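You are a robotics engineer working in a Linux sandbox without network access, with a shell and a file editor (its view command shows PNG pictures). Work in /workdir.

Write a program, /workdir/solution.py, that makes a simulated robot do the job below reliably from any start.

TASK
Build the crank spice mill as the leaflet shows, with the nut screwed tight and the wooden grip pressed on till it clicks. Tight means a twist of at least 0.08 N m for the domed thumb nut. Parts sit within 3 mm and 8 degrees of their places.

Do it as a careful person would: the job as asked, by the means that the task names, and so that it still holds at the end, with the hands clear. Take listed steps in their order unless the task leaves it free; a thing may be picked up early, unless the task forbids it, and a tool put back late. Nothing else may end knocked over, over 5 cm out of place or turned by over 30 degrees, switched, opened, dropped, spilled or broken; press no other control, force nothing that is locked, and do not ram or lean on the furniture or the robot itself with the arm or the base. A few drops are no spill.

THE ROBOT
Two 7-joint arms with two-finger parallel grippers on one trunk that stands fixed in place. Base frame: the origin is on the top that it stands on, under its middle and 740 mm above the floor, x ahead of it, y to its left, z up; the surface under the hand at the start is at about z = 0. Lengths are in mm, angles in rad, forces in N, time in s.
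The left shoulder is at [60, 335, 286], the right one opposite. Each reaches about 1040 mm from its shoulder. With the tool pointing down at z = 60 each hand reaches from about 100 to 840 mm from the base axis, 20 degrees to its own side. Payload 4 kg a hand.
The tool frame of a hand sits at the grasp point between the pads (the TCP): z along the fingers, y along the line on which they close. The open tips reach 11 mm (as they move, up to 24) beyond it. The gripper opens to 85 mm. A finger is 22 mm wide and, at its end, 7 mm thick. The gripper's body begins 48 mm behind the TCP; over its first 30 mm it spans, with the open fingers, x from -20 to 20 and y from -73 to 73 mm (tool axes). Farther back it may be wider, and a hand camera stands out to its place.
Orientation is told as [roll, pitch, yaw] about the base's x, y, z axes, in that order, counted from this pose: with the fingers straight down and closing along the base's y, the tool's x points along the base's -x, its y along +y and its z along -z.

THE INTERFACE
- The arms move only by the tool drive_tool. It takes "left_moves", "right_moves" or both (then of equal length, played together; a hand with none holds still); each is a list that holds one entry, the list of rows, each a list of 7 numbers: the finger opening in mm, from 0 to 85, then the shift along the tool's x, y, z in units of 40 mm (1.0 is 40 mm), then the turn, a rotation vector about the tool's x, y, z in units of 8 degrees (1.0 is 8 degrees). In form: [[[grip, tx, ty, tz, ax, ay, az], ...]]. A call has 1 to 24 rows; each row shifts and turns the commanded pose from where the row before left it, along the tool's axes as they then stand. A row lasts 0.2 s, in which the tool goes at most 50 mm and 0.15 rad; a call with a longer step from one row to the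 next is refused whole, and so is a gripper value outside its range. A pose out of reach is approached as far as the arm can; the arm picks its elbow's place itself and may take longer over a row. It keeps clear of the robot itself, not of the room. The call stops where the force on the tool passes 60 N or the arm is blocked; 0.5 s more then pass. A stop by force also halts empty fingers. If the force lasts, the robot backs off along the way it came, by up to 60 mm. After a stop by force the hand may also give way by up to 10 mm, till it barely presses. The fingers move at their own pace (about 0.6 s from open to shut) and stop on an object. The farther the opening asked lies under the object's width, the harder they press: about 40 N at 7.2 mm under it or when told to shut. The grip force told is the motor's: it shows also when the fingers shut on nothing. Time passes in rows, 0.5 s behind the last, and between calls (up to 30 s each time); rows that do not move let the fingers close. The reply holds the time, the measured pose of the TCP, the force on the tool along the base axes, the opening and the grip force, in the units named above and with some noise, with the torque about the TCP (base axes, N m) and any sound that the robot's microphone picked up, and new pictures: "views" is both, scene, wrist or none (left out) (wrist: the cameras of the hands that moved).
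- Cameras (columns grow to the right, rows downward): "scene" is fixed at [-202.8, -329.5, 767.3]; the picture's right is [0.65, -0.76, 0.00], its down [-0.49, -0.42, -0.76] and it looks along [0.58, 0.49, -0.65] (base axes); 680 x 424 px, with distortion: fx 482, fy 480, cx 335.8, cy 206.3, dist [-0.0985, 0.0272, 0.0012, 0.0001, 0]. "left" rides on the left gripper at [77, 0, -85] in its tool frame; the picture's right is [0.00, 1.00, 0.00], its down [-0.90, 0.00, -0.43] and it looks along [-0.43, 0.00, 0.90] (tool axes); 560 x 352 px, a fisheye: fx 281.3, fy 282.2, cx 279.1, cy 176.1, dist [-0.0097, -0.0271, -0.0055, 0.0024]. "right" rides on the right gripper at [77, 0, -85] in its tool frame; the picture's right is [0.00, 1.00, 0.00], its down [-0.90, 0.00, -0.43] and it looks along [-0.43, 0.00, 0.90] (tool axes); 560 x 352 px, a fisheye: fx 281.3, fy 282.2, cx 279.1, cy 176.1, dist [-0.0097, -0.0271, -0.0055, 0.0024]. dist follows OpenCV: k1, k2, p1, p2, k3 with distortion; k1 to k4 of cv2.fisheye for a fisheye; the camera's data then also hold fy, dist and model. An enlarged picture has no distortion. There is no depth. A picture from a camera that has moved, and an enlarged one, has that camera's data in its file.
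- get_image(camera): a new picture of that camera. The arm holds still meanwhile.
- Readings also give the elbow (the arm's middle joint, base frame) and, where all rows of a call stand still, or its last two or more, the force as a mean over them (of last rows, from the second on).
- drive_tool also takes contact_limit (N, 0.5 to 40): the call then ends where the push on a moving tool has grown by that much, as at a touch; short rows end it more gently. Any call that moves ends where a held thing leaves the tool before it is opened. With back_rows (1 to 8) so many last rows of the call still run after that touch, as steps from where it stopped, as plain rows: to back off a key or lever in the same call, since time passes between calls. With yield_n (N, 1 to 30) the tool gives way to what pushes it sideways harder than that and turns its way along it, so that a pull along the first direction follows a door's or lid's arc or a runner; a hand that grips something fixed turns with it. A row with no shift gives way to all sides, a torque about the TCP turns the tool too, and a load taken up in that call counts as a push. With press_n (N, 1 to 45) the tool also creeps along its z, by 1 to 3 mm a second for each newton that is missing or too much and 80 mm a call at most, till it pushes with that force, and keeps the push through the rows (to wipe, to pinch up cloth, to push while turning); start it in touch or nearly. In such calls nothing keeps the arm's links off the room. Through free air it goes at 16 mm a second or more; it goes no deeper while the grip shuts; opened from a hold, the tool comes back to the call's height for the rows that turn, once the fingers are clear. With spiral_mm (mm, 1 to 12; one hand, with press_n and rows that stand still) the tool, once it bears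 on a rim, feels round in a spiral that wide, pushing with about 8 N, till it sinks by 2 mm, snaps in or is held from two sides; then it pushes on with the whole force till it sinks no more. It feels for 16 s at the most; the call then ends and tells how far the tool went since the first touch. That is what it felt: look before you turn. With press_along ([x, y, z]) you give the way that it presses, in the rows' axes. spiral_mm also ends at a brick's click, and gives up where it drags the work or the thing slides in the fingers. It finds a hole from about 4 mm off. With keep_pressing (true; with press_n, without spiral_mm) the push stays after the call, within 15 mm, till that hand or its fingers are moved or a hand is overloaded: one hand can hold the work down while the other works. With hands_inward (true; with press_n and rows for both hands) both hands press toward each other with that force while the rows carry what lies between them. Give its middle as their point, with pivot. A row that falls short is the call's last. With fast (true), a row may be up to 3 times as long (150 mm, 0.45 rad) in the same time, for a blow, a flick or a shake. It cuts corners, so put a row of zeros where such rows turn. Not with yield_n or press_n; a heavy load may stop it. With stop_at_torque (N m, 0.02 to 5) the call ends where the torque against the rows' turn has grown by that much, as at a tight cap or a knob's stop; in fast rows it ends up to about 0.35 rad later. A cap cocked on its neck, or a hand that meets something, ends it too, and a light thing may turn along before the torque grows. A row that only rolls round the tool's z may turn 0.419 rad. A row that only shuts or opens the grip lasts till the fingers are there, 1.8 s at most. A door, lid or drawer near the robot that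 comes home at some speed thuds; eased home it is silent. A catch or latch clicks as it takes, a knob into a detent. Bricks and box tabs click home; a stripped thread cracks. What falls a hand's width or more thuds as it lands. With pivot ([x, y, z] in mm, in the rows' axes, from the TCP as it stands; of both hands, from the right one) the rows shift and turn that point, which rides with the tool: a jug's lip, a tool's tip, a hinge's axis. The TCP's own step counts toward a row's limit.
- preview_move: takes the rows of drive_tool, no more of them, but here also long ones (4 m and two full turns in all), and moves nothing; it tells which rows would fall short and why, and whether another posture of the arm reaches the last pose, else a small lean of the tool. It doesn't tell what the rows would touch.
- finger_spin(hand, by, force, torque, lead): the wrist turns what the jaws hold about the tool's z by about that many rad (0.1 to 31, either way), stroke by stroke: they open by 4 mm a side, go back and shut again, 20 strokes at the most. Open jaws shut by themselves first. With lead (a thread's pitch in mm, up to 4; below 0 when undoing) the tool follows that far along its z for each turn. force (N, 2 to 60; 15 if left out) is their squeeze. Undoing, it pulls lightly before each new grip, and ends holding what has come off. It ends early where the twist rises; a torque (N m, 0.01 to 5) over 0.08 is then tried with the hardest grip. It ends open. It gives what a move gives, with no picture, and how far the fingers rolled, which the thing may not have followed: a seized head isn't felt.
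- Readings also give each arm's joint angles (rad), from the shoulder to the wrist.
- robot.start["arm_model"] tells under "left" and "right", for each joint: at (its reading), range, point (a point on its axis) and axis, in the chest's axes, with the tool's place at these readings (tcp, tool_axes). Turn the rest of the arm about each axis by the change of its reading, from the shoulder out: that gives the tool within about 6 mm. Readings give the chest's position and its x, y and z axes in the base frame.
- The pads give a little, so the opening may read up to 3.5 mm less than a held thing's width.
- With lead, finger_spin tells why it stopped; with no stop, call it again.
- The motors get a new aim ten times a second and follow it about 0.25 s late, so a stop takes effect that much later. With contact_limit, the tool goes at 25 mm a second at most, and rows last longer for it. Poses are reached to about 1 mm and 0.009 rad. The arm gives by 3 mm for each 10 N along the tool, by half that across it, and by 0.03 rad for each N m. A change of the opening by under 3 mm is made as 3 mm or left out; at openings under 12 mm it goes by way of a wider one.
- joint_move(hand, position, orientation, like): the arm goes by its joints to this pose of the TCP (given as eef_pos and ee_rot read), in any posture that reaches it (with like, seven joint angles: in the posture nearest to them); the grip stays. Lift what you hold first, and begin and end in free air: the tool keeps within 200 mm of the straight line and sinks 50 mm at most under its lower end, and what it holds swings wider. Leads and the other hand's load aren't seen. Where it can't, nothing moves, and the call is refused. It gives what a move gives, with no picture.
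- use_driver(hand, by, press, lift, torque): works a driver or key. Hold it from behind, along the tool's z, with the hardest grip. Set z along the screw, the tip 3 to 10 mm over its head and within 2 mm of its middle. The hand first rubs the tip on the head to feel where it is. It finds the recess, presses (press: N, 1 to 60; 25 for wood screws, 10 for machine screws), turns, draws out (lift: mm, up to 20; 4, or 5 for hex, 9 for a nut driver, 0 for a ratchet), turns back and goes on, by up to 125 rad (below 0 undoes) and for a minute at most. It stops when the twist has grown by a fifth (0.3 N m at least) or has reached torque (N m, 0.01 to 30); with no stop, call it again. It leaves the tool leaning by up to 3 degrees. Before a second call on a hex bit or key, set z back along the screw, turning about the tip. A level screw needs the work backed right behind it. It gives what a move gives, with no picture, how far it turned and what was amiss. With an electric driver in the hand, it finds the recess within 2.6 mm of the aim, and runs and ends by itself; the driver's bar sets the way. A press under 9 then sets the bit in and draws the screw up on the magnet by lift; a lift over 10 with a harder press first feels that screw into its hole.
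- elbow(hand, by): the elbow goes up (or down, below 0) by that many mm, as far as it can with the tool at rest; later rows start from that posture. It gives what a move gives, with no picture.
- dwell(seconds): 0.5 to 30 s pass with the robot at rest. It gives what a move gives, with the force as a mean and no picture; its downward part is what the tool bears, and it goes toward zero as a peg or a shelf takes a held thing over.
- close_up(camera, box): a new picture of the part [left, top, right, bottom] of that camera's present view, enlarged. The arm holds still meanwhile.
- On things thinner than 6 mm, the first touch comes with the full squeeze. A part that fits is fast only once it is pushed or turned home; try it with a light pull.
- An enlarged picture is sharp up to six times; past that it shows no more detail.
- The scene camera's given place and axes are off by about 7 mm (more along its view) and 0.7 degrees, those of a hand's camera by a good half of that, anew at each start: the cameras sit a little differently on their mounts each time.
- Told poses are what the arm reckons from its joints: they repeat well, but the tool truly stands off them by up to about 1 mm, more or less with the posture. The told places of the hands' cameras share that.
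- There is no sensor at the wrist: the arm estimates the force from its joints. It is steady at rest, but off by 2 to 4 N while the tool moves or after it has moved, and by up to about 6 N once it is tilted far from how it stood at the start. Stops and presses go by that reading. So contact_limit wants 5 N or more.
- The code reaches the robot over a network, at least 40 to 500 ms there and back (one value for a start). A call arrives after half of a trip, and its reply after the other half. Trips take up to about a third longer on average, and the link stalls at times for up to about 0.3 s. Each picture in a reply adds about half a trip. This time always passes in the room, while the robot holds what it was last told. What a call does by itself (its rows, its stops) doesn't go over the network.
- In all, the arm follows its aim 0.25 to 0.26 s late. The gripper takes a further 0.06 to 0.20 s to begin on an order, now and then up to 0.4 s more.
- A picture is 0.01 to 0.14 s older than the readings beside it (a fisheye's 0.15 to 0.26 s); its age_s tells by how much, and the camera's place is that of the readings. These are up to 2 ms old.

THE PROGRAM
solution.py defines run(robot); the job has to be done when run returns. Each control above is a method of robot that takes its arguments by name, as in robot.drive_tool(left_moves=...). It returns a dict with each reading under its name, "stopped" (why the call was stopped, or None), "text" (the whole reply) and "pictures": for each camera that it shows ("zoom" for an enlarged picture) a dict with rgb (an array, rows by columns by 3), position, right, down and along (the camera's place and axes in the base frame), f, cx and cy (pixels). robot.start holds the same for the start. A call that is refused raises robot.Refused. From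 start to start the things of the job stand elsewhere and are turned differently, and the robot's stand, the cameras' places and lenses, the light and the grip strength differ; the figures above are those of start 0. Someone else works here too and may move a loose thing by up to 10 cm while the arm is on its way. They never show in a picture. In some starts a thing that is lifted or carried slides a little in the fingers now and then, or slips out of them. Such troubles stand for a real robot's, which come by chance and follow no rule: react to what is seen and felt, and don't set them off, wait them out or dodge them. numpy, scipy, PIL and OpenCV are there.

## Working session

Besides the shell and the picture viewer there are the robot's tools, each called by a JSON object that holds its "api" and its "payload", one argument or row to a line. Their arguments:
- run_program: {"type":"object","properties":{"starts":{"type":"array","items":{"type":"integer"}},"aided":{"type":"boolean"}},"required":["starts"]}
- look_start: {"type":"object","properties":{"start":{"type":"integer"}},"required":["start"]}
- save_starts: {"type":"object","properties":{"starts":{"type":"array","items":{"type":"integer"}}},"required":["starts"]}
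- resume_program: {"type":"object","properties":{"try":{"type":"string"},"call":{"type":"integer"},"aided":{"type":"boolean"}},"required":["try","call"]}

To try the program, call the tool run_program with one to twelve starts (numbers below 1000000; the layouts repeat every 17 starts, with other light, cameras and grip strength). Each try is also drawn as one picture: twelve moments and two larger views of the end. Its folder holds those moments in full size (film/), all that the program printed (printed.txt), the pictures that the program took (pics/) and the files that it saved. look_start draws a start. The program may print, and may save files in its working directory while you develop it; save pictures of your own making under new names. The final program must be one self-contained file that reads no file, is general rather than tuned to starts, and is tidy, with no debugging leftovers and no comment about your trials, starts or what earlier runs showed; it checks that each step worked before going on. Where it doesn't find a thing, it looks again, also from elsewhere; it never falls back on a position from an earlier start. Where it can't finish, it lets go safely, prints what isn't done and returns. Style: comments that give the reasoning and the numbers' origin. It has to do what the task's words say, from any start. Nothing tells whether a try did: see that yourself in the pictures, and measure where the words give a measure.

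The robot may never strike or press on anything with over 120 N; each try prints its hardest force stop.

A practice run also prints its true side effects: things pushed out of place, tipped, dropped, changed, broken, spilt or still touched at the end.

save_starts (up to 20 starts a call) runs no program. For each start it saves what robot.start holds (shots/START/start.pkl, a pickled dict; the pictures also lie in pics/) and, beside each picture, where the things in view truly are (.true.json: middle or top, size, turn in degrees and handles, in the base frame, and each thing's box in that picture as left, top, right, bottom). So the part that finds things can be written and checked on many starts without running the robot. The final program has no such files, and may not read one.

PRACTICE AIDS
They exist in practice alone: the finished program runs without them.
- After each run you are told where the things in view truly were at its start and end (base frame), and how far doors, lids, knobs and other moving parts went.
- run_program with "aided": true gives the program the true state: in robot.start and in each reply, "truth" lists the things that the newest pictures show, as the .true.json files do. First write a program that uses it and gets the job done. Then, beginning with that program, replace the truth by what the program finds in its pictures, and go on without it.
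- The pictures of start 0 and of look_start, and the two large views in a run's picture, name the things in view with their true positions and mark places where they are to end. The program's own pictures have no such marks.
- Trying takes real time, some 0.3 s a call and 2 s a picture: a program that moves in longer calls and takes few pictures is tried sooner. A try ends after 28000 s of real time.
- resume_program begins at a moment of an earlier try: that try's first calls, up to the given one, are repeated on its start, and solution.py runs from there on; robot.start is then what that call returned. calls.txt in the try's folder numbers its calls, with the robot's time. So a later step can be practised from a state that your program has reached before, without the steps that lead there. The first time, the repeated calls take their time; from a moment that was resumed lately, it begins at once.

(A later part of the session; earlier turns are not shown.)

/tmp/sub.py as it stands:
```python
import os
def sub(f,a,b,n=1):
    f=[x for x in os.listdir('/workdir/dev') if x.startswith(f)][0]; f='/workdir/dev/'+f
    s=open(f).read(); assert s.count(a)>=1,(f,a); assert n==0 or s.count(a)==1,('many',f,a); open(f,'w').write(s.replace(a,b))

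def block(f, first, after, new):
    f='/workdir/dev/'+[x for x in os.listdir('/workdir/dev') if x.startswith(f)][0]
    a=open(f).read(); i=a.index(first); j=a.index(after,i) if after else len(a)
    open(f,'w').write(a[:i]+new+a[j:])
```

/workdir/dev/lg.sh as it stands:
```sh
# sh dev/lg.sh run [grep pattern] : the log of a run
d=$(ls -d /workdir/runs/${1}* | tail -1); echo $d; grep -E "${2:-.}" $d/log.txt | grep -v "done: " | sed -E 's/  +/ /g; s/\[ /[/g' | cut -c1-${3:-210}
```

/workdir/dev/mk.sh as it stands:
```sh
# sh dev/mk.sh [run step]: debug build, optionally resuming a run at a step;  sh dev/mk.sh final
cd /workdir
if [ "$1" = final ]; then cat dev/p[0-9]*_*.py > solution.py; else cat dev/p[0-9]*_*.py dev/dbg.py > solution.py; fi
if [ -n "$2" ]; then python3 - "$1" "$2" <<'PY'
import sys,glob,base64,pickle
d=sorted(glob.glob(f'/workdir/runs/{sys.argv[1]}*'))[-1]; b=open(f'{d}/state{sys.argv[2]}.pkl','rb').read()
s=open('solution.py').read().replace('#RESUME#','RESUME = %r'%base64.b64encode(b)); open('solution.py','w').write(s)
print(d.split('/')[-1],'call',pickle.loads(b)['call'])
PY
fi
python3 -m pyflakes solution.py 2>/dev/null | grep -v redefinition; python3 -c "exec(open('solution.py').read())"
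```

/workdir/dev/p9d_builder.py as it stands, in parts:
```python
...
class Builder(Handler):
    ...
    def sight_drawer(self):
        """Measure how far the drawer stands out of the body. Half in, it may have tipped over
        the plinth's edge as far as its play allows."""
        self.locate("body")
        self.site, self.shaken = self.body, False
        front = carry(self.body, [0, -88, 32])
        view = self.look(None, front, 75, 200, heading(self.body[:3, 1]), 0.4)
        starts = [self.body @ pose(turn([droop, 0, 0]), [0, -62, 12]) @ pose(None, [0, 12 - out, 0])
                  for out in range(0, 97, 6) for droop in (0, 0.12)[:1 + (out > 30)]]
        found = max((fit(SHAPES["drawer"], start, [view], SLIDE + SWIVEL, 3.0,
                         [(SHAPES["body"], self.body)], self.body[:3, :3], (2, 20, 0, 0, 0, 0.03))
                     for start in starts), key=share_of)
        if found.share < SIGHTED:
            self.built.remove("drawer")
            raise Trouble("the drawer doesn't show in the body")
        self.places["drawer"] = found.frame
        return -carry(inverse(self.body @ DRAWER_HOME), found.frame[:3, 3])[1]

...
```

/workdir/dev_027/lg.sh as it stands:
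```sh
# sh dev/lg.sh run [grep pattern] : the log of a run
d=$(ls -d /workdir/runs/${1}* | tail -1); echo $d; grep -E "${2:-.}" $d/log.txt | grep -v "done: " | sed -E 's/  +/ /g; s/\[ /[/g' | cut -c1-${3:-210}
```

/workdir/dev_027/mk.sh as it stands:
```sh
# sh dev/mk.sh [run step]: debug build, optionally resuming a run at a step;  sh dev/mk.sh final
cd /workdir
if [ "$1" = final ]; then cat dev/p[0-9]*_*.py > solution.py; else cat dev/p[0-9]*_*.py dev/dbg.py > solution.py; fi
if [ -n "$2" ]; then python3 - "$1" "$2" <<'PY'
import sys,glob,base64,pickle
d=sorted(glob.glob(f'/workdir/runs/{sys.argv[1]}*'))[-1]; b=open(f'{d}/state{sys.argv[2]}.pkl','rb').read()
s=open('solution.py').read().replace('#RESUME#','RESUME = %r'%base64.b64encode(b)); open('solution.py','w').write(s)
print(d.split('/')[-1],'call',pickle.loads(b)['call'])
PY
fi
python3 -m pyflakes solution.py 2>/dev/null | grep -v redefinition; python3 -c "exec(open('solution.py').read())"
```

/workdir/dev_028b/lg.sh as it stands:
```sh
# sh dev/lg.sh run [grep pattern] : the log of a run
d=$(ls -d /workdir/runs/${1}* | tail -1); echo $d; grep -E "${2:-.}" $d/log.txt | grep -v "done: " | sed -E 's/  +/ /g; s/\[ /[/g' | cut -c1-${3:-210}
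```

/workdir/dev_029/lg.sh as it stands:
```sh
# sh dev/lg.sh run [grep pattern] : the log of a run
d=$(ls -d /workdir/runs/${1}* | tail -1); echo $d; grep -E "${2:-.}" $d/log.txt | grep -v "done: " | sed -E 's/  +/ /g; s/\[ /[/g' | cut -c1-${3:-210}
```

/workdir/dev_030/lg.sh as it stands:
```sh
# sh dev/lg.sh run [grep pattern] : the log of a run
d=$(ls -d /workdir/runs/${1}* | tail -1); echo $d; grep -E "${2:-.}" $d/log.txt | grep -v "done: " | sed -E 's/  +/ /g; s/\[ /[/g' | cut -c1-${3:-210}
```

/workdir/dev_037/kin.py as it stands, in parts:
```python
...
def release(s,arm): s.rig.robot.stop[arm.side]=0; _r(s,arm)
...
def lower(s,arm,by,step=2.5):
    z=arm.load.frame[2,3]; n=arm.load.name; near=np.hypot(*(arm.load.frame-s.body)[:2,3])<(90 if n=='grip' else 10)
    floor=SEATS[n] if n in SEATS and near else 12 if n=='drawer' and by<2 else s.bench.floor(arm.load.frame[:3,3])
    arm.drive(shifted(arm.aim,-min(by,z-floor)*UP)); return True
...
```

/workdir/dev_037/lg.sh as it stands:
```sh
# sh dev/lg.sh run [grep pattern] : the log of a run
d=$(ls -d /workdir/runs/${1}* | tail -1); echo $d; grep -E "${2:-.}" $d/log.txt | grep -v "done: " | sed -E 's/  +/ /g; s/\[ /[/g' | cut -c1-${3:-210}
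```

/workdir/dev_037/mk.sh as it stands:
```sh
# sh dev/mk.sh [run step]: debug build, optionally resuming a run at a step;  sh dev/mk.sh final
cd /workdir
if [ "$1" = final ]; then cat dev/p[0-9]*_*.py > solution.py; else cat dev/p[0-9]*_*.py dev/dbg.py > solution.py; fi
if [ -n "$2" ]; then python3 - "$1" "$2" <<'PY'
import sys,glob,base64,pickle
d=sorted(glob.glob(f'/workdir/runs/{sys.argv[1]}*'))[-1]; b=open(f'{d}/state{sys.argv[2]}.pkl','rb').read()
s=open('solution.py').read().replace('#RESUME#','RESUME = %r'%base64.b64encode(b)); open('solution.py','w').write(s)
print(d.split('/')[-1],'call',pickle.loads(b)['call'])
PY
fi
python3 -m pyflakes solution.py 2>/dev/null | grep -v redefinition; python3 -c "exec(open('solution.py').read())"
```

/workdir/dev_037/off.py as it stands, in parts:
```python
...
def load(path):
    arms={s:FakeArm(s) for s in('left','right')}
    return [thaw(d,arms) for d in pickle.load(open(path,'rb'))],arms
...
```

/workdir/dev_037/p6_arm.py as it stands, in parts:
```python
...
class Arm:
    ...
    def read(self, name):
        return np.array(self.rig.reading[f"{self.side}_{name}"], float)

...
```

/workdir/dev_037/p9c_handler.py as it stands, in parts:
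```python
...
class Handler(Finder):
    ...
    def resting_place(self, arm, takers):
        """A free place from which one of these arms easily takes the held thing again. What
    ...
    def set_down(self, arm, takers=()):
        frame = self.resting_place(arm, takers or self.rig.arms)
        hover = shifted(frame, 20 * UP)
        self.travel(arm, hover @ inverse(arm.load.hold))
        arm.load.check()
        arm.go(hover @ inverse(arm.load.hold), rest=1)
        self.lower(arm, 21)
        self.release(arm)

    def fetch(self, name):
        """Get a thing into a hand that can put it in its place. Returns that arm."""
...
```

View /tmp/a.png

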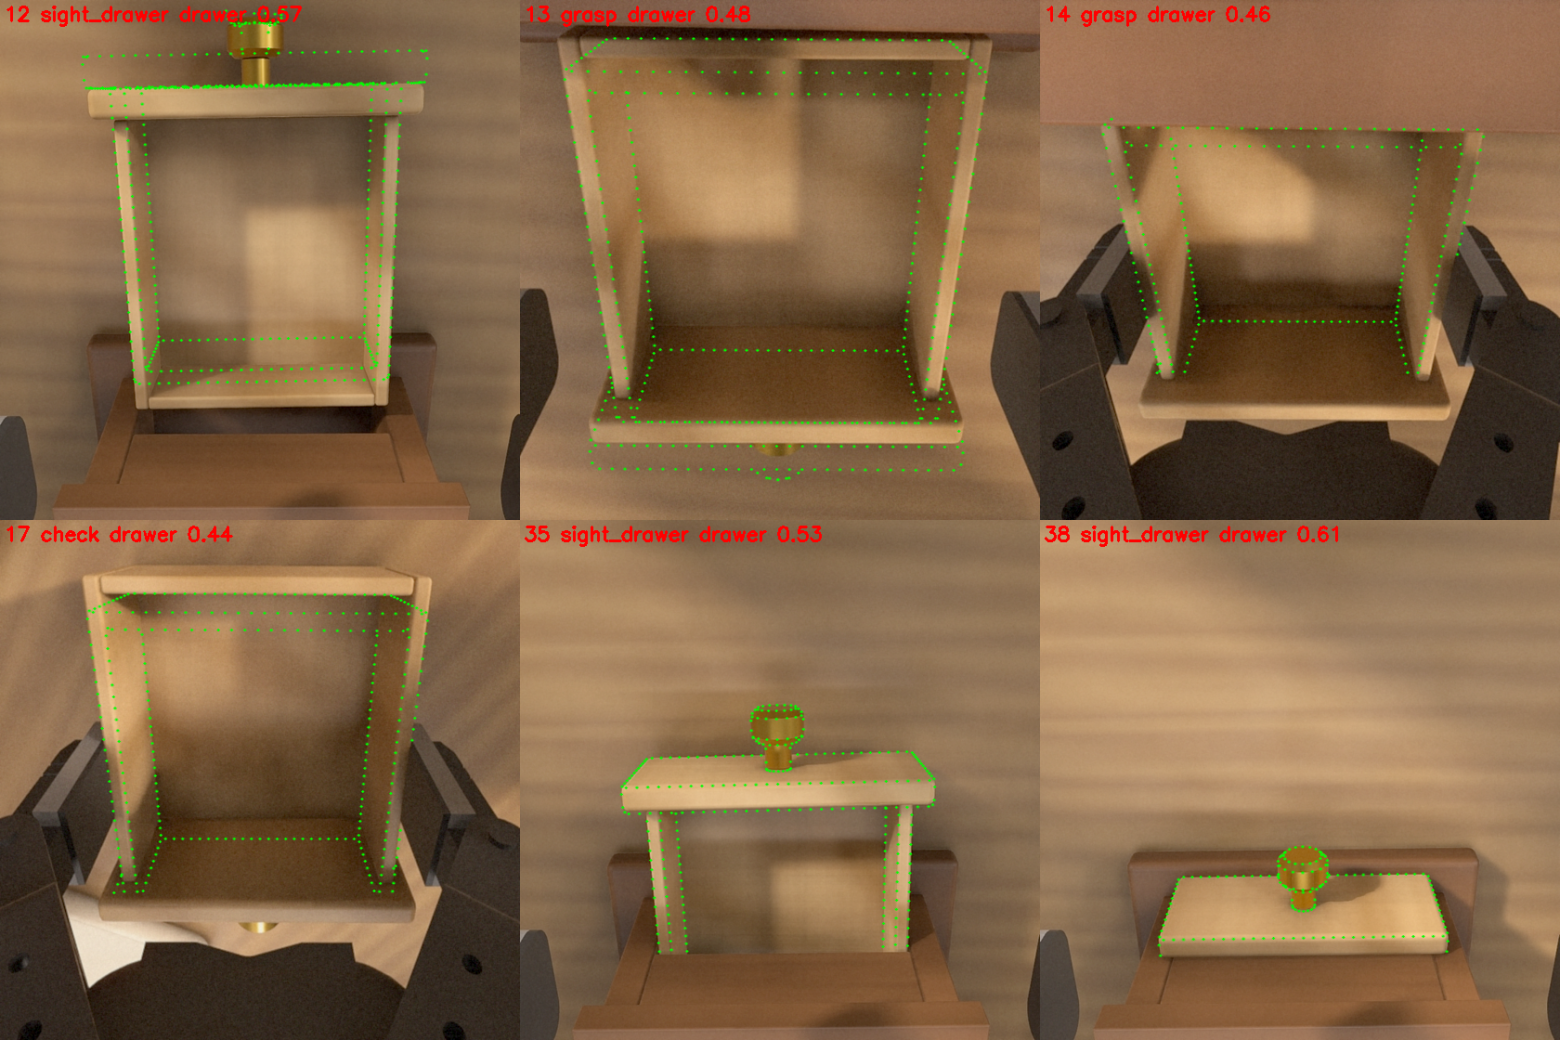

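```bash
cd /workdir; python3 - <<'EOF'
exec(open('/tmp/sub.py').read())
sub('p9d', "range(0, 97, 6)", "range(0, 91, 6)")
sub('p9c', '''        frame = self.resting_place(arm, takers or self.rig.arms)
''', '''        name, frame = arm.load.name, self.resting_place(arm, takers or self.rig.arms)
''')
sub('p9c', '''        self.lower(arm, 21)
        self.release(arm)
''', '''        self.lower(arm, 21)
        self.release(arm)
        self.places[name] = frame  # one that has touched early by a corner has settled since
''')
EOF
sh dev/mk.sh final; python3 dev/unused.py; awk 'length>100' dev/p[0-9]*_*.py; sh dev/mk.sh; (OMP_NUM_THREADS=1 timeout 500 python3 dev/kin.py 6 9 2>&1 | tail -4) & (OMP_NUM_THREADS=1 timeout 500 python3 dev/kin.py 10 11 2>&1 | tail -4); wait
```

```text
unused ['run']
seating {'width', 'hold', 'name', 'arm'}
undefined set()
6 OK 66s calls 296 t 797 worst (0.59, 'left', 'survey', [371.0, 299.0, 250.0], [-0.1, 0.1, 0.0, 2.0, 0.0, 1.1, 0.0], 416) 
     body:l draw:l ring:r spin:l hopp:l cove:r0.4 coll:r sett:r cran:r nut:r grip:r0.5 nut:r
9 OK 66s calls 281 t 752 worst (0.63, 'right', 'setting ring', [364.0, -386.0, 249.0], [-0.2, 0.1, 0.0, 2.0, -0.0, 1.1, 1.8], 413) 
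     body:l draw:l ring:r spin:l hopp:l cove:r0.4 coll:r sett:r cran:r nut:r grip:r0.5 nut:r
10 OK 69s calls 301 t 808 worst (0.55, 'right', 'press_grip_on', [216.0, -412.0, 121.0], [-0.2, 0.2, 0.0, 2.4, 0.2, 0.8, 0.4], 280) 
     body:l draw:l ring:r spin:l hopp:l cove:r coll:r sett:r cran:r nut:r grip:r0.4 nut:r
11 OK 66s calls 314 t 816 worst (0.79, 'right', 'press_grip_on', [161.0, -236.0, 36.0], [0.5, 0.6, 0.0, 2.5, -0.2, 0.5, -0.0], 267) 
     body:l draw:l0.6 draw:l ring:l0.4 spin:l hopp:l cove:l coll:r sett:r cran:l cran:r nut:r grip:r0.4 nut:r
```

```bash
cd /workdir; grep -c "development hooks" solution.py; grep -n "^RESUME\|^SHIFTS\|^DROPS" solution.py | cut -c1-60; grep -n "range(0, 91, 6)\|has settled since" solution.py
```

```text
1
2549:RESUME = None
2635:SHIFTS = {}
2652:DROPS = 0
1914:        self.places[name] = frame  # one that has touched early by a corner has settled since
2180:                  for out in range(0, 91, 6) for droop in (0, 0.12)[:1 + (out > 30)]]
```

{"api": "run_program", "payload": {
  "starts": [109,110,111,112,113,114,115,116,125]
}}

```text
start 109: the program ran to its end; ended at 1624 s after 781 calls; force stops 0; side effects: none; picture: runs/040_start109/film.png
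truly, at the start (base frame, mm): mill body middle [397.0, 95.0, 43.0], turned -125.0 degrees; grounds drawer middle [296.0, 332.0, 24.0], turned 176.0 degrees; ring burr middle [168.0, 340.0, 15.0], turned -129.0 degrees; burr spindle middle [476.0, 280.0, 78.0], turned -90.0 degrees; brass hopper middle [406.0, 380.0, 29.0], turned -90.0 degrees; hopper cover middle [296.0, -105.0, 17.0], turned -90.0 degrees; spacer collar middle [401.0, -80.0, 10.0], turned -90.0 degrees; setting ring middle [401.0, -135.0, 9.0], turned -90.0 degrees; crank arm middle [404.0, -51.0, 20.0], turned -169.0 degrees; domed thumb nut middle [401.0, -193.0, 14.0], turned -90.0 degrees; crank grip middle [142.0, -188.0, 17.0], turned -144.0 degrees; burr tray middle [376.0, 330.0, 8.0], turned -90.0 degrees; crank tray middle [376.0, -135.0, 7.0], turned -90.0 degrees; leaflet middle [645.0, 96.0, 133.0], turned -89.0 degrees
truly, at the end (base frame, mm): mill body middle [401.0, 98.0, 43.0], turned -92.0 degrees; grounds drawer middle [381.0, 98.0, 32.0], turned -92.0 degrees; ring burr middle [401.0, 98.0, 83.0], turned 155.0 degrees; burr spindle middle [401.0, 98.0, 125.0], turned -4.0 degrees; brass hopper middle [401.0, 99.0, 111.0], turned -135.0 degrees; hopper cover middle [401.0, 99.0, 143.0], turned 29.0 degrees; spacer collar middle [401.0, 99.0, 162.0], turned -139.0 degrees; setting ring middle [401.0, 99.0, 174.0], turned 36.0 degrees; crank arm middle [399.0, 60.0, 187.0], turned -94.0 degrees; domed thumb nut middle [402.0, 99.0, 197.0], turned -144.0 degrees; crank grip middle [397.0, 19.0, 194.0], turned 114.0 degrees; burr tray middle [376.0, 330.0, 8.0], turned -90.0 degrees; crank tray middle [376.0, -135.0, 7.0], turned -90.0 degrees
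trouble: the left hand fell 1 mm and 0.00 rad short (stopped in row 4 (left hand): the held thing left the too
trouble: the left hand fell 182 mm and 0.52 rad short (stopped in row 4 (left hand): the held thing left the t
the spindle is not where it was
the mill is built

start 110: the program ran to its end; ended at 1456 s after 702 calls; force stops 0; side effects: none; picture: runs/040_start110/film.png
truly, at the start (base frame, mm): mill body middle [345.0, 169.0, 43.0], turned 67.0 degrees; grounds drawer middle [296.0, 380.0, 24.0], turned -90.0 degrees; ring burr middle [186.0, 423.0, 15.0], turned -162.0 degrees; burr spindle middle [476.0, 380.0, 78.0], turned -90.0 degrees; brass hopper middle [406.0, 480.0, 29.0], turned -90.0 degrees; hopper cover middle [296.0, -5.0, 17.0], turned -90.0 degrees; spacer collar middle [401.0, 20.0, 10.0], turned -90.0 degrees; setting ring middle [401.0, -35.0, 9.0], turned -90.0 degrees; crank arm middle [495.0, -104.0, 24.0], turned -117.0 degrees; domed thumb nut middle [401.0, -93.0, 14.0], turned -90.0 degrees; crank grip middle [187.0, -123.0, 17.0], turned 171.0 degrees; crank tray middle [376.0, -35.0, 7.0], turned -90.0 degrees; burr tray middle [376.0, 430.0, 8.0], turned -90.0 degrees; leaflet middle [644.0, 204.0, 133.0], turned -90.0 degrees
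truly, at the end (base frame, mm): mill body middle [402.0, 167.0, 43.0], turned -89.0 degrees; grounds drawer middle [382.0, 167.0, 32.0], turned -89.0 degrees; ring burr middle [402.0, 167.0, 83.0], turned 135.0 degrees; burr spindle middle [401.0, 167.0, 125.0], turned 2.0 degrees; brass hopper middle [403.0, 167.0, 111.0], turned -120.0 degrees; hopper cover middle [402.0, 168.0, 143.0], turned -105.0 degrees; spacer collar middle [402.0, 168.0, 162.0], turned 2.0 degrees; setting ring middle [402.0, 167.0, 174.0], turned -117.0 degrees; crank arm middle [403.0, 128.0, 187.0], turned -88.0 degrees; domed thumb nut middle [402.0, 167.0, 197.0], turned 18.0 degrees; crank grip middle [404.0, 88.0, 194.0], turned 163.0 degrees; burr tray middle [376.0, 430.0, 8.0], turned -90.0 degrees; crank tray middle [376.0, -35.0, 7.0], turned -90.0 degrees
trouble: the right hand fell 81 mm and 1.22 rad short (stopped in row 6 (right hand): the held thing left the 
the drawer is not where it was
the mill is built

start 111: the program ran to its end; ended at 436 s after 189 calls; force stops 0; side effects: none; picture: runs/040_start111/film.png
truly, at the start (base frame, mm): mill body middle [376.0, -83.0, 43.0], turned -9.0 degrees; grounds drawer middle [296.0, 80.0, 24.0], turned -90.0 degrees; ring burr middle [134.0, 55.0, 15.0], turned 151.0 degrees; burr spindle middle [476.0, 80.0, 78.0], turned -90.0 degrees; brass hopper middle [406.0, 180.0, 29.0], turned -90.0 degrees; hopper cover middle [257.0, -305.0, 17.0], turned -89.0 degrees; spacer collar middle [362.0, -278.0, 10.0], turned -89.0 degrees; setting ring middle [363.0, -333.0, 9.0], turned -89.0 degrees; crank arm middle [499.0, -379.0, 22.0], turned 10.0 degrees; domed thumb nut middle [364.0, -391.0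, 14.0], turned -89.0 degrees; crank grip middle [249.0, -407.0, 21.0], turned -79.0 degrees; crank tray middle [338.0, -334.0, 7.0], turned -89.0 degrees; leaflet middle [636.0, -110.0, 133.0], turned -90.0 degrees; burr tray middle [376.0, 130.0, 8.0], turned -90.0 degrees; leaflet middle [634.0, -90.0, 793.0], turned -90.0 degrees
truly, at the end (base frame, mm): mill body middle [399.0, -93.0, 43.0], turned -89.0 degrees; grounds drawer middle [336.0, 67.0, 24.0], turned -90.0 degrees; ring burr middle [134.0, 55.0, 15.0], turned 151.0 degrees; burr spindle middle [476.0, 80.0, 78.0], turned -90.0 degrees; brass hopper middle [406.0, 180.0, 29.0], turned -90.0 degrees; hopper cover middle [257.0, -305.0, 17.0], turned -89.0 degrees; spacer collar middle [362.0, -278.0, 10.0], turned -89.0 degrees; setting ring middle [363.0, -333.0, 9.0], turned -89.0 degrees; crank arm middle [499.0, -379.0, 22.0], turned 10.0 degrees; domed thumb nut middle [364.0, -391.0, 14.0], turned -89.0 degrees; crank grip middle [249.0, -407.0, 21.0], turned -79.0 degrees; crank tray middle [338.0, -334.0, 7.0], turned -89.0 degrees
trouble: the drawer is not where it was measured
the drawer is not where it was
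trouble: no hand can get at the drawer
trouble: no hand can get at the drawer
trouble: no hand can get at the drawer
trouble: no hand can get at the drawer
not done: slide the drawer in; put the ring burr on; put the spindle on; put the hopper on; put the cover on;

start 112: the program ran to its end; ended at 1474 s after 707 calls; force stops 0; side effects: none; picture: runs/040_start112/film.png
truly, at the start (base frame, mm): mill body middle [411.0, -142.0, 43.0], turned 25.0 degrees; grounds drawer middle [269.0, 60.0, 24.0], turned -81.0 degrees; ring burr middle [229.0, 147.0, 19.0], turned -157.0 degrees; burr spindle middle [446.0, 88.0, 78.0], turned -81.0 degrees; brass hopper middle [361.0, 176.0, 29.0], turned -81.0 degrees; hopper cover middle [292.0, -306.0, 17.0], turned -17.0 degrees; spacer collar middle [383.0, -298.0, 10.0], turned -88.0 degrees; setting ring middle [385.0, -353.0, 9.0], turned -88.0 degrees; crank arm middle [508.0, -421.0, 24.0], turned -38.0 degrees; domed thumb nut middle [386.0, -411.0, 14.0], turned -88.0 degrees; crank grip middle [237.0, -404.0, 21.0], turned 21.0 degrees; leaflet middle [632.0, -129.0, 133.0], turned -92.0 degrees; crank tray middle [360.0, -354.0, 7.0], turned -88.0 degrees; burr tray middle [340.0, 122.0, 8.0], turned -81.0 degrees
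truly, at the end (base frame, mm): mill body middle [403.0, -141.0, 43.0], turned -90.0 degrees; grounds drawer middle [383.0, -141.0, 32.0], turned -90.0 degrees; ring burr middle [403.0, -141.0, 83.0], turned 129.0 degrees; burr spindle middle [404.0, -141.0, 125.0], turned 88.0 degrees; brass hopper middle [403.0, -141.0, 111.0], turned -97.0 degrees; hopper cover middle [404.0, -142.0, 143.0], turned -17.0 degrees; setting ring middle [404.0, -142.0, 174.0], turned -115.0 degrees; crank arm middle [403.0, -181.0, 187.0], turned -92.0 degrees; domed thumb nut middle [404.0, -142.0, 197.0], turned -122.0 degrees; crank grip middle [402.0, -221.0, 194.0], turned -67.0 degrees; crank tray middle [360.0, -354.0, 7.0], turned -88.0 degrees
trouble: the grip is not where it was measured
the grip is not where it was
the mill is built

start 113: the program ran to its end; ended at 1564 s after 731 calls; force stops 0; side effects: none; picture: runs/040_start113/film.png
truly, at the start (base frame, mm): mill body middle [371.0, 91.0, 43.0], turned 79.0 degrees; grounds drawer middle [197.0, 282.0, 24.0], turned -97.0 degrees; ring burr middle [199.0, 387.0, 19.0], turned -97.0 degrees; burr spindle middle [375.0, 260.0, 78.0], turned -97.0 degrees; brass hopper middle [318.0, 367.0, 29.0], turned -97.0 degrees; hopper cover middle [234.0, -135.0, 17.0], turned -166.0 degrees; spacer collar middle [351.0, -130.0, 10.0], turned -90.0 degrees; setting ring middle [351.0, -185.0, 9.0], turned -90.0 degrees; crank arm middle [366.0, -70.0, 12.0], turned -5.0 degrees; domed thumb nut middle [351.0, -243.0, 14.0], turned -90.0 degrees; crank grip middle [156.0, -237.0, 17.0], turned 105.0 degrees; crank tray middle [326.0, -185.0, 7.0], turned -90.0 degrees; burr tray middle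 [282.0, 321.0, 8.0], turned -97.0 degrees; leaflet middle [586.0, 40.0, 133.0], turned -90.0 degrees
truly, at the end (base frame, mm): mill body middle [391.0, 94.0, 43.0], turned -90.0 degrees; grounds drawer middle [371.0, 94.0, 32.0], turned -90.0 degrees; ring burr middle [390.0, 94.0, 83.0], turned -157.0 degrees; burr spindle middle [391.0, 94.0, 125.0], turned 177.0 degrees; brass hopper middle [390.0, 95.0, 111.0], turned 53.0 degrees; hopper cover middle [391.0, 95.0, 143.0], turned -31.0 degrees; spacer collar middle [391.0, 94.0, 162.0], turned -154.0 degrees; setting ring middle [391.0, 94.0, 174.0], turned 31.0 degrees; crank arm middle [390.0, 55.0, 187.0], turned -92.0 degrees; domed thumb nut middle [392.0, 94.0, 197.0], turned -141.0 degrees; crank grip middle [389.0, 14.0, 194.0], turned 53.0 degrees; crank tray middle [326.0, -185.0, 7.0], turned -90.0 degrees; burr tray middle [282.0, 321.0, 8.0], turned -97.0 degrees
the mill is built

start 114: the program ran to its end; ended at 1508 s after 711 calls; force stops 0; side effects: none; picture: runs/040_start114/film.png
truly, at the start (base frame, mm): mill body middle [330.0, 255.0, 43.0], turned 19.0 degrees; grounds drawer middle [236.0, 423.0, 24.0], turned -85.0 degrees; ring burr middle [203.0, 562.0, 19.0], turned 19.0 degrees; burr spindle middle [415.0, 440.0, 78.0], turned -85.0 degrees; brass hopper middle [336.0, 533.0, 29.0], turned -85.0 degrees; hopper cover middle [236.0, 68.0, 18.0], turned -119.0 degrees; spacer collar middle [351.0, 70.0, 10.0], turned -90.0 degrees; setting ring middle [351.0, 15.0, 9.0], turned -90.0 degrees; crank arm middle [364.0, 130.0, 12.0], turned 176.0 degrees; domed thumb nut middle [351.0, -43.0, 14.0], turned -90.0 degrees; crank grip middle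 [249.0, -61.0, 21.0], turned 171.0 degrees; crank tray middle [326.0, 15.0, 7.0], turned -90.0 degrees; leaflet middle [590.0, 204.0, 133.0], turned -90.0 degrees; burr tray middle [310.0, 480.0, 8.0], turned -85.0 degrees
truly, at the end (base frame, mm): mill body middle [392.0, 256.0, 43.0], turned -89.0 degrees; grounds drawer middle [373.0, 256.0, 32.0], turned -89.0 degrees; ring burr middle [393.0, 256.0, 83.0], turned 19.0 degrees; burr spindle middle [393.0, 256.0, 125.0], turned 1.0 degrees; brass hopper middle [393.0, 256.0, 111.0], turned -145.0 degrees; hopper cover middle [393.0, 256.0, 143.0], turned 31.0 degrees; setting ring middle [393.0, 256.0, 174.0], turned -75.0 degrees; crank arm middle [393.0, 217.0, 187.0], turned -90.0 degrees; domed thumb nut middle [393.0, 256.0, 197.0], turned 33.0 degrees; crank grip middle [394.0, 177.0, 194.0], turned 140.0 degrees; burr tray middle [310.0, 480.0, 8.0], turned -85.0 degrees; crank tray middle [326.0, 15.0, 7.0], turned -90.0 degrees
the mill is built

start 115: the program ran to its end; ended at 1475 s after 674 calls; force stops 0; side effects: none; picture: runs/040_start115/film.png
truly, at the start (base frame, mm): mill body middle [371.0, -116.0, 43.0], turned -132.0 degrees; grounds drawer middle [253.0, 108.0, 24.0], turned -96.0 degrees; ring burr middle [282.0, 244.0, 19.0], turned 43.0 degrees; burr spindle middle [432.0, 88.0, 78.0], turned -96.0 degrees; brass hopper middle [373.0, 195.0, 29.0], turned -96.0 degrees; hopper cover middle [296.0, -305.0, 17.0], turned -90.0 degrees; spacer collar middle [401.0, -280.0, 10.0], turned -90.0 degrees; setting ring middle [401.0, -335.0, 9.0], turned -90.0 degrees; crank arm middle [394.0, -453.0, 12.0], turned -7.0 degrees; domed thumb nut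 middle [401.0, -393.0, 14.0], turned -90.0 degrees; crank grip middle [269.0, -410.0, 21.0], turned 165.0 degrees; crank tray middle [376.0, -335.0, 7.0], turned -90.0 degrees; leaflet middle [643.0, -146.0, 133.0], turned -90.0 degrees; burr tray middle [338.0, 149.0, 8.0], turned -96.0 degrees
truly, at the end (base frame, mm): mill body middle [401.0, -115.0, 43.0], turned -91.0 degrees; grounds drawer middle [381.0, -114.0, 32.0], turned -91.0 degrees; ring burr middle [401.0, -115.0, 83.0], turned 28.0 degrees; burr spindle middle [401.0, -116.0, 125.0], turned 87.0 degrees; brass hopper middle [401.0, -115.0, 111.0], turned -111.0 degrees; hopper cover middle [400.0, -115.0, 143.0], turned -31.0 degrees; spacer collar middle [400.0, -116.0, 163.0], turned -173.0 degrees; setting ring middle [400.0, -116.0, 174.0], turned 42.0 degrees; crank arm middle [399.0, -155.0, 187.0], turned -92.0 degrees; domed thumb nut middle [400.0, -117.0, 197.0], turned -124.0 degrees; crank grip middle [398.0, -196.0, 194.0], turned 39.0 degrees; crank tray middle [376.0, -335.0, 7.0], turned -90.0 degrees
the mill is built

start 116: the program ran to its end; ended at 1808 s after 813 calls; force stops 0; side effects: none; picture: runs/040_start116/film.png
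truly, at the start (base frame, mm): mill body middle [365.0, -110.0, 43.0], turned -91.0 degrees; grounds drawer middle [259.0, 101.0, 24.0], turned -89.0 degrees; ring burr middle [241.0, 227.0, 19.0], turned -96.0 degrees; burr spindle middle [450.0, 67.0, 78.0], turned -95.0 degrees; brass hopper middle [390.0, 173.0, 29.0], turned -95.0 degrees; hopper cover middle [303.0, -336.0, 17.0], turned 101.0 degrees; spacer collar middle [401.0, -280.0, 10.0], turned -90.0 degrees; setting ring middle [401.0, -335.0, 9.0], turned -90.0 degrees; crank arm middle [397.0, -433.0, 24.0], turned 1.0 degrees; domed thumb nut middle [401.0, -393.0, 14.0], turned -90.0 degrees; crank grip middle [170.0, -342.0, 17.0], turned -121.0 degrees; crank tray middle [376.0, -335.0, 7.0], turned -90.0 degrees; leaflet middle [636.0, -110.0, 133.0], turned -90.0 degrees; burr tray middle [355.0, 126.0, 8.0], turned -95.0 degrees
truly, at the end (base frame, mm): mill body middle [402.0, -108.0, 43.0], turned -91.0 degrees; grounds drawer middle [382.0, -108.0, 32.0], turned -91.0 degrees; ring burr middle [401.0, -107.0, 83.0], turned -168.0 degrees; burr spindle middle [402.0, -109.0, 125.0], turned -95.0 degrees; brass hopper middle [401.0, -108.0, 111.0], turned -139.0 degrees; hopper cover middle [402.0, -108.0, 143.0], turned 167.0 degrees; spacer collar middle [402.0, -109.0, 163.0], turned 8.0 degrees; setting ring middle [401.0, -109.0, 174.0], turned -3.0 degrees; crank arm middle [399.0, -148.0, 187.0], turned -94.0 degrees; domed thumb nut middle [401.0, -109.0, 197.0], turned -128.0 degrees; crank grip middle [396.0, -188.0, 194.0], turned -85.0 degrees; crank tray middle [376.0, -335.0, 7.0], turned -90.0 degrees
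trouble: the drawer is not where it was measured
the drawer is not where it was
the mill is built

start 125: the program ran to its end; ended at 5159 s after 1756 calls; force stops 0; side effects: none; picture: runs/040_start125/film.png
truly, at the start (base frame, mm): mill body middle [407.0, -102.0, 43.0], turned -171.0 degrees; grounds drawer middle [296.0, 80.0, 24.0], turned -90.0 degrees; ring burr middle [168.0, 134.0, 15.0], turned 50.0 degrees; burr spindle middle [476.0, 80.0, 78.0], turned -90.0 degrees; brass hopper middle [406.0, 180.0, 29.0], turned -90.0 degrees; hopper cover middle [254.0, -307.0, 17.0], turned -19.0 degrees; spacer collar middle [375.0, -305.0, 10.0], turned -91.0 degrees; setting ring middle [373.0, -360.0, 9.0], turned -91.0 degrees; crank arm middle [464.0, -432.0, 24.0], turned -147.0 degrees; domed thumb nut middle [372.0, -418.0, 14.0], turned -91.0 degrees; crank grip middle [232.0, -423.0, 21.0], turned 135.0 degrees; leaflet middle [646.0, -123.0, 133.0], turned -91.0 degrees; crank tray middle [348.0, -360.0, 7.0], turned -91.0 degrees; burr tray middle [376.0, 130.0, 8.0], turned -90.0 degrees
truly, at the end (base frame, mm): mill body middle [400.0, -102.0, 43.0], turned -91.0 degrees; grounds drawer middle [381.0, -100.0, 32.0], turned -91.0 degrees; burr spindle middle [401.0, -102.0, 125.0], turned -135.0 degrees; brass hopper middle [399.0, -102.0, 111.0], turned -150.0 degrees; hopper cover middle [400.0, -102.0, 143.0], turned 10.0 degrees; spacer collar middle [375.0, -305.0, 10.0], turned -91.0 degrees; setting ring middle [373.0, -360.0, 9.0], turned -91.0 degrees; crank arm middle [464.0, -432.0, 24.0], turned -147.0 degrees; domed thumb nut middle [372.0, -418.0, 14.0], turned -91.0 degrees; crank grip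 middle [232.0, -423.0, 21.0], turned 135.0 degrees; crank tray middle [348.0, -360.0, 7.0], turned -91.0 degrees
the collar is not where it was
looking for the collar: the right hand has no free way
trouble: the collar is not to be found
looking for the collar: the left hand fell 14 mm and 0.02 rad short (no reason given)
looking for the collar: the right hand has no free way
trouble: the collar is not to be found
looking for the collar: the right hand fell 14 mm and 0.02 rad short (no reason given)
looking for the collar: the right hand has no free way
trouble: the collar is not to be found
looking for the collar: the left hand fell 14 mm and 0.01 rad short (no reason given)
looking for the collar: the right hand has no free way
trouble: the collar is not to be found
looking for the collar: the left hand has no free way
looking for the collar: the left hand has no free way
looking for the collar: the left hand has no free way
looking for the collar: the left hand has no free way
looking for the collar: the left hand has no free way
looking for the collar: the left hand has no free way
looking for the collar: the left hand has no free way
looking for the collar: the left hand has no free way
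looking for the collar: the left hand has no free way
trouble: the collar is not to be found
trouble: the left hand has no free way
trouble: the left hand has no free way
trouble: the left hand has no free way
trouble: the left hand has no free way
trouble: the left hand has no free way
not done: put the collar on; put the setting ring on; put the crank on; screw the nut tight; press the grip on
```

```bash
cd /workdir; sh dev/lg.sh 040_start111 . 200 | sed -n '5,50p' | grep -v " at "
```

```text
[67 v33 127s] body [375.6 -83.2 0. ][0. 0. 81.3]
[67 v33 127s] leaflet [540.9 -108.1 0. ][0. 0. -90.1]
[67 v33 127s] burr tray [379.6 128.6 0. ][0. 0. -90.2]
[67 v33 127s] crank tray [338. -333.6 0. ][0. 0. -88.9]
[67 v33 127s] drawer [266.3 80.1 4. ][0. 0. -90.1]
[67 v33 127s] hopper [406.6 179.7 4. ][0. 0. 0.]
[67 v33 127s] cover [257.1 -305.1 4. ][0. 0. 0.]
[67 v33 127s] spindle [476.4 80.2 5. ][0. 0. 0.]
[67 v33 127s] ring burr [133.7 54.3 0. ][0. 0. 0.]
[67 v33 127s] crank [459.4 -385.9 18.4][0.5 12.3 9.6]
[67 v33 127s] setting ring [362.6 -333.1 4. ][0. 0. 0.]
[67 v33 127s] nut [364. -391. 4.][0. 0. 0.]
[67 v33 127s] grip [249. -406.6 4. ][0. 0. 0.]
[67 v33 127s] collar [361.8 -278.2 4. ][0. 0. 0.]
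[67 v33 127s] mount left [-1.7 -0.3 -5.2][-0.4 0. 0.3]
[67 v33 127s] mount right [1.1 1.3 -9.1][-0.4 0.2 0.4]
[67 v33 127s] STEP 1 real 195s
[72 v35 157s] inspect right body True [0.69 0.47] [375.1 -83.6 0. ][0. 0. 81.2] 
[75 v36 165s] mouth False [375.1 -83.6 0. ][0. 0. -98.8]
[81 v37 180s] mouth True [375.1 -83.6 0. ][0. 0. -8.8]
[81 v37 180s] site [400. -91.6 0. ][0. 0. -90.] []
[81 v37 180s] grasp body left cost 0.0 [380.6 -48.4 89. ][180. 0. -8.8] open 54 strain 0.0
[94 v39 206s] held body w 33.2 [0.62] [374.6 -84.9 0.1][-0. -0.1 -8.8] J [-1.1 0.7 -0.3 1.6 0.3 0.8 0.5] 
[96 v39 214s] release body [399.6 -92.6 -1. ][0.3 0. -89.8] J [-0.8 0.8 0. 1.4 -0. 1. -0.7]
[105 v41 235s] inspect right body True [0.6 0.59] [398.8 -93.4 0. ][0. 0. -89.5] 
[111 v42 255s] mouth True [398.8 -93.4 0. ][0. 0. -89.5]
[111 v42 255s] STEP 2 real 314s
[116 v44 267s] inspect left drawer True [0.57 0.53] [265.8 79.9 4. ][0. 0. -90.1] 
[116 v44 267s] grasp drawer left cost 0.1 [279.8 79.9 25.5][180. 0. -0.1] open 85.0 strain 0.0
[118 v45 270s] trouble: the drawer is not where it was measured
[126 v47 287s] inspect right body True [0.62 0.57] [398.7 -93.1 0. ][0. 0. -89.6] 
[130 v49 294s] inspect right drawer False [0.06 0.08] [257.6 75.9 4. ][0. 0. -92.6] 
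[130 v49 294s] the drawer is not where it was
[130 v49 294s] seek drawer
[130 v49 294s] round drawer [265.81 79.94 0. ] 
[141 v53 320s] inspect left drawer True [0.63 0.55] [306. 67.2 4. ][0. 0. -90.2] 
[149 v55 339s] inspect right body True [0.63 0.58] [398.8 -93.2 0. ][0. 0. -89.5] 
[156 v57 355s] inspect left drawer True [0.62 0.57] [306. 67. 4.][0. 0. -90.2] 
[164 v59 374s] inspect right body True [0.62 0.59] [399.1 -93.3 0. ][0. 0. -89.5] 
[171 v61 390s] inspect left drawer True [0.63 0.54] [306. 67.1 4. ][0. 0. -90.2] 
```

```bash
cd /workdir; sh dev/lg.sh 040_start125 . 200 | grep -A34 "STEP 7" | grep -v " round "; sh dev/lg.sh 040_start125 "inspect.*collar|\] +collar" 150 | awk '$9>0.3 || NR<4' | head -20
```

```text
[342 v79 827s] STEP 7 real 912s
[346 v81 840s] inspect right collar False [0.75 0.75] [374.6 -305.3 4. ][0. 0. 0.] 
[346 v81 840s] the collar is not where it was
[346 v81 840s] seek collar
[354 v85 859s] inspect right collar False [0.75 0.73] [374.6 -305.2 4. ][0. 0. 0.] 
[362 v87 880s] inspect left collar False [0.16 0.17] [211.3 -266.7 4. ][0. 0. 0.] 
[375 v92 920s] inspect right collar False [0.18 0.17 0.16] [494.9 -265.9 13. ][-89.9 49.4 145.2] 
[393 v97 976s] inspect right collar False [0.11 0.1 0.11] [203.1 -430.2 12.9][-90. 7.7 73.4] 
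[399 v100 991s] inspect right collar False [0.09 0.1 0.08] [204.7 -384.3 13.9][89.9 -25.5 -72. ] 
[411 v105 1024s] inspect right collar False [0.75 0.73 0.76] [374.4 -305.2 4.5][-0. 0.1 0. ] 
[422 v110 1056s] inspect right collar False [0.76 0.74 0.76] [374.4 -305.1 4. ][0. 0. 7.5] 
[432 v113 1088s] inspect left collar False [0.21 0.19 0.18] [208.3 -264.2 13.8][-89.9 -47.9 43.1] 
[449 v118 1147s] inspect left collar False [0.13 0.13 0.15] [236.7 25.4 1. ][0.1 -2.7 43. ] 
[462 v123 1183s] inspect right collar False [0.15 0.2 0.2 ] [369.7 -313. 11.1][-110.1 55. -66.8] 
[468 v126 1200s] inspect right collar False [0.75 0.74 0.77] [374.6 -304.9 4.5][0. 0.1 -2.8] 
[481 v131 1243s] inspect left collar False [0.25 0.14 0.14] [197.3 -291.9 0.2][-7.8 2.6 86.5] 
[487 v134 1261s] inspect left collar False [0.2 0.18 0.16] [204.8 -261.6 14. ][89.9 64.4 31.5] 
[501 v139 1304s] inspect right collar False [0.07 0.08 0.09] [190.8 -331.2 14. ][-89.9 65.5 -90.3] 
[511 v142 1336s] inspect left collar False [0.2 0.18 0.18] [205.2 -271. 13.8][-88.4 -88.4 84.7] 
[526 v147 1384s] inspect right collar False [0.1 0.1 0.1] [190.3 -401.7 14. ][89.9 64.6 90.1] 
[535 v150 1413s] inspect left collar False [0.2 0.17 0.17] [206.3 -266.1 8.9][-90. 2.5 58. ] 
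[551 v155 1465s] inspect right collar False [0.1 0.1 0.12] [223.2 210.2 9. ][89.1 87.2 53.5] 
[557 v158 1482s] inspect right collar False [0.09 0.1 0.14] [232.6 171.9 9.8][89.9 -63.4 -114.1] 
/workdir/runs/040_start125
[66 v33 148s] collar [375.8 -304.9 4. ][0. 0. 0.]
[346 v81 840s] inspect right collar False [0.75 0.75] [374.6 -305.3 4. ][0. 0. 0.] 
[354 v85 859s] inspect right collar False [0.75 0.73] [374.6 -305.2 4. ][0. 0. 0.] 
[411 v105 1024s] inspect right collar False [0.75 0.73 0.76] [374.4 -305.2 4.5][-0. 0.1 0. ] 
[422 v110 1056s] inspect right collar False [0.76 0.74 0.76] [374.4 -305.1 4. ][0. 0. 7.5] 
[468 v126 1200s] inspect right collar False [0.75 0.74 0.77] [374.6 -304.9 4.5][0. 0.1 -2.8] 
[663 v192 1815s] inspect left collar False [0.28 0.35 0.18] [-65.6 422.7 2.2][102.4 2.3 90.5] 
[785 v232 2179s] inspect right collar False [0.76 0.72 0.75] [374.5 -305.2 4.4][-0. 0.1 19. ] 
[845 v256 2346s] inspect left collar False [0.31 0.32 0.1 ] [-62.3 418.2 0.8][71.8 -0.4 0.8] 
[923 v286 2591s] inspect right collar False [0.74 0.73 0.76] [374.6 -305. 4. ][0. 0. -6.8] 
[956 v299 2699s] inspect right collar False [0.74 0.72 0.77] [374.6 -305.1 4.6][-0. 0. -11.6] 
[1063 v335 3038s] inspect right collar False [0.27 0.31 0.16] [455.3 -334.7 13.8][88.1 -88.6 0.4] 
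[1097 v348 3143s] inspect right collar False [0.73 0.73 0.77] [374.5 -305.2 4. ][0. 0. 3.3] 
[1108 v353 3175s] inspect right collar False [0.77 0.73 0.76] [374.7 -305.1 4. ][0. 0. 7.5] 
[1140 v364 3259s] inspect left collar False [0.26 0.33 0.15] [-50.9 413.8 9.9][89.9 -29.7 -89.7] 
[1217 v394 3506s] inspect right collar False [0.76 0.74 0.77] [374.5 -305.1 4. ][0. 0. -2.] 
[1364 v443 3953s] inspect right collar False [0.76 0.73 0.76] [374.7 -305.2 4.7][0. 0.1 -8.7] 
[1397 v456 4050s] inspect right collar False [0.75 0.75 0.75] [374.7 -305.1 4.7][-0. 0. 6.] 
[1420 v464 4124s] inspect right collar False [0.76 0.74 0.77] [374.8 -305.3 4. ][0. 0. -19.8] 
```

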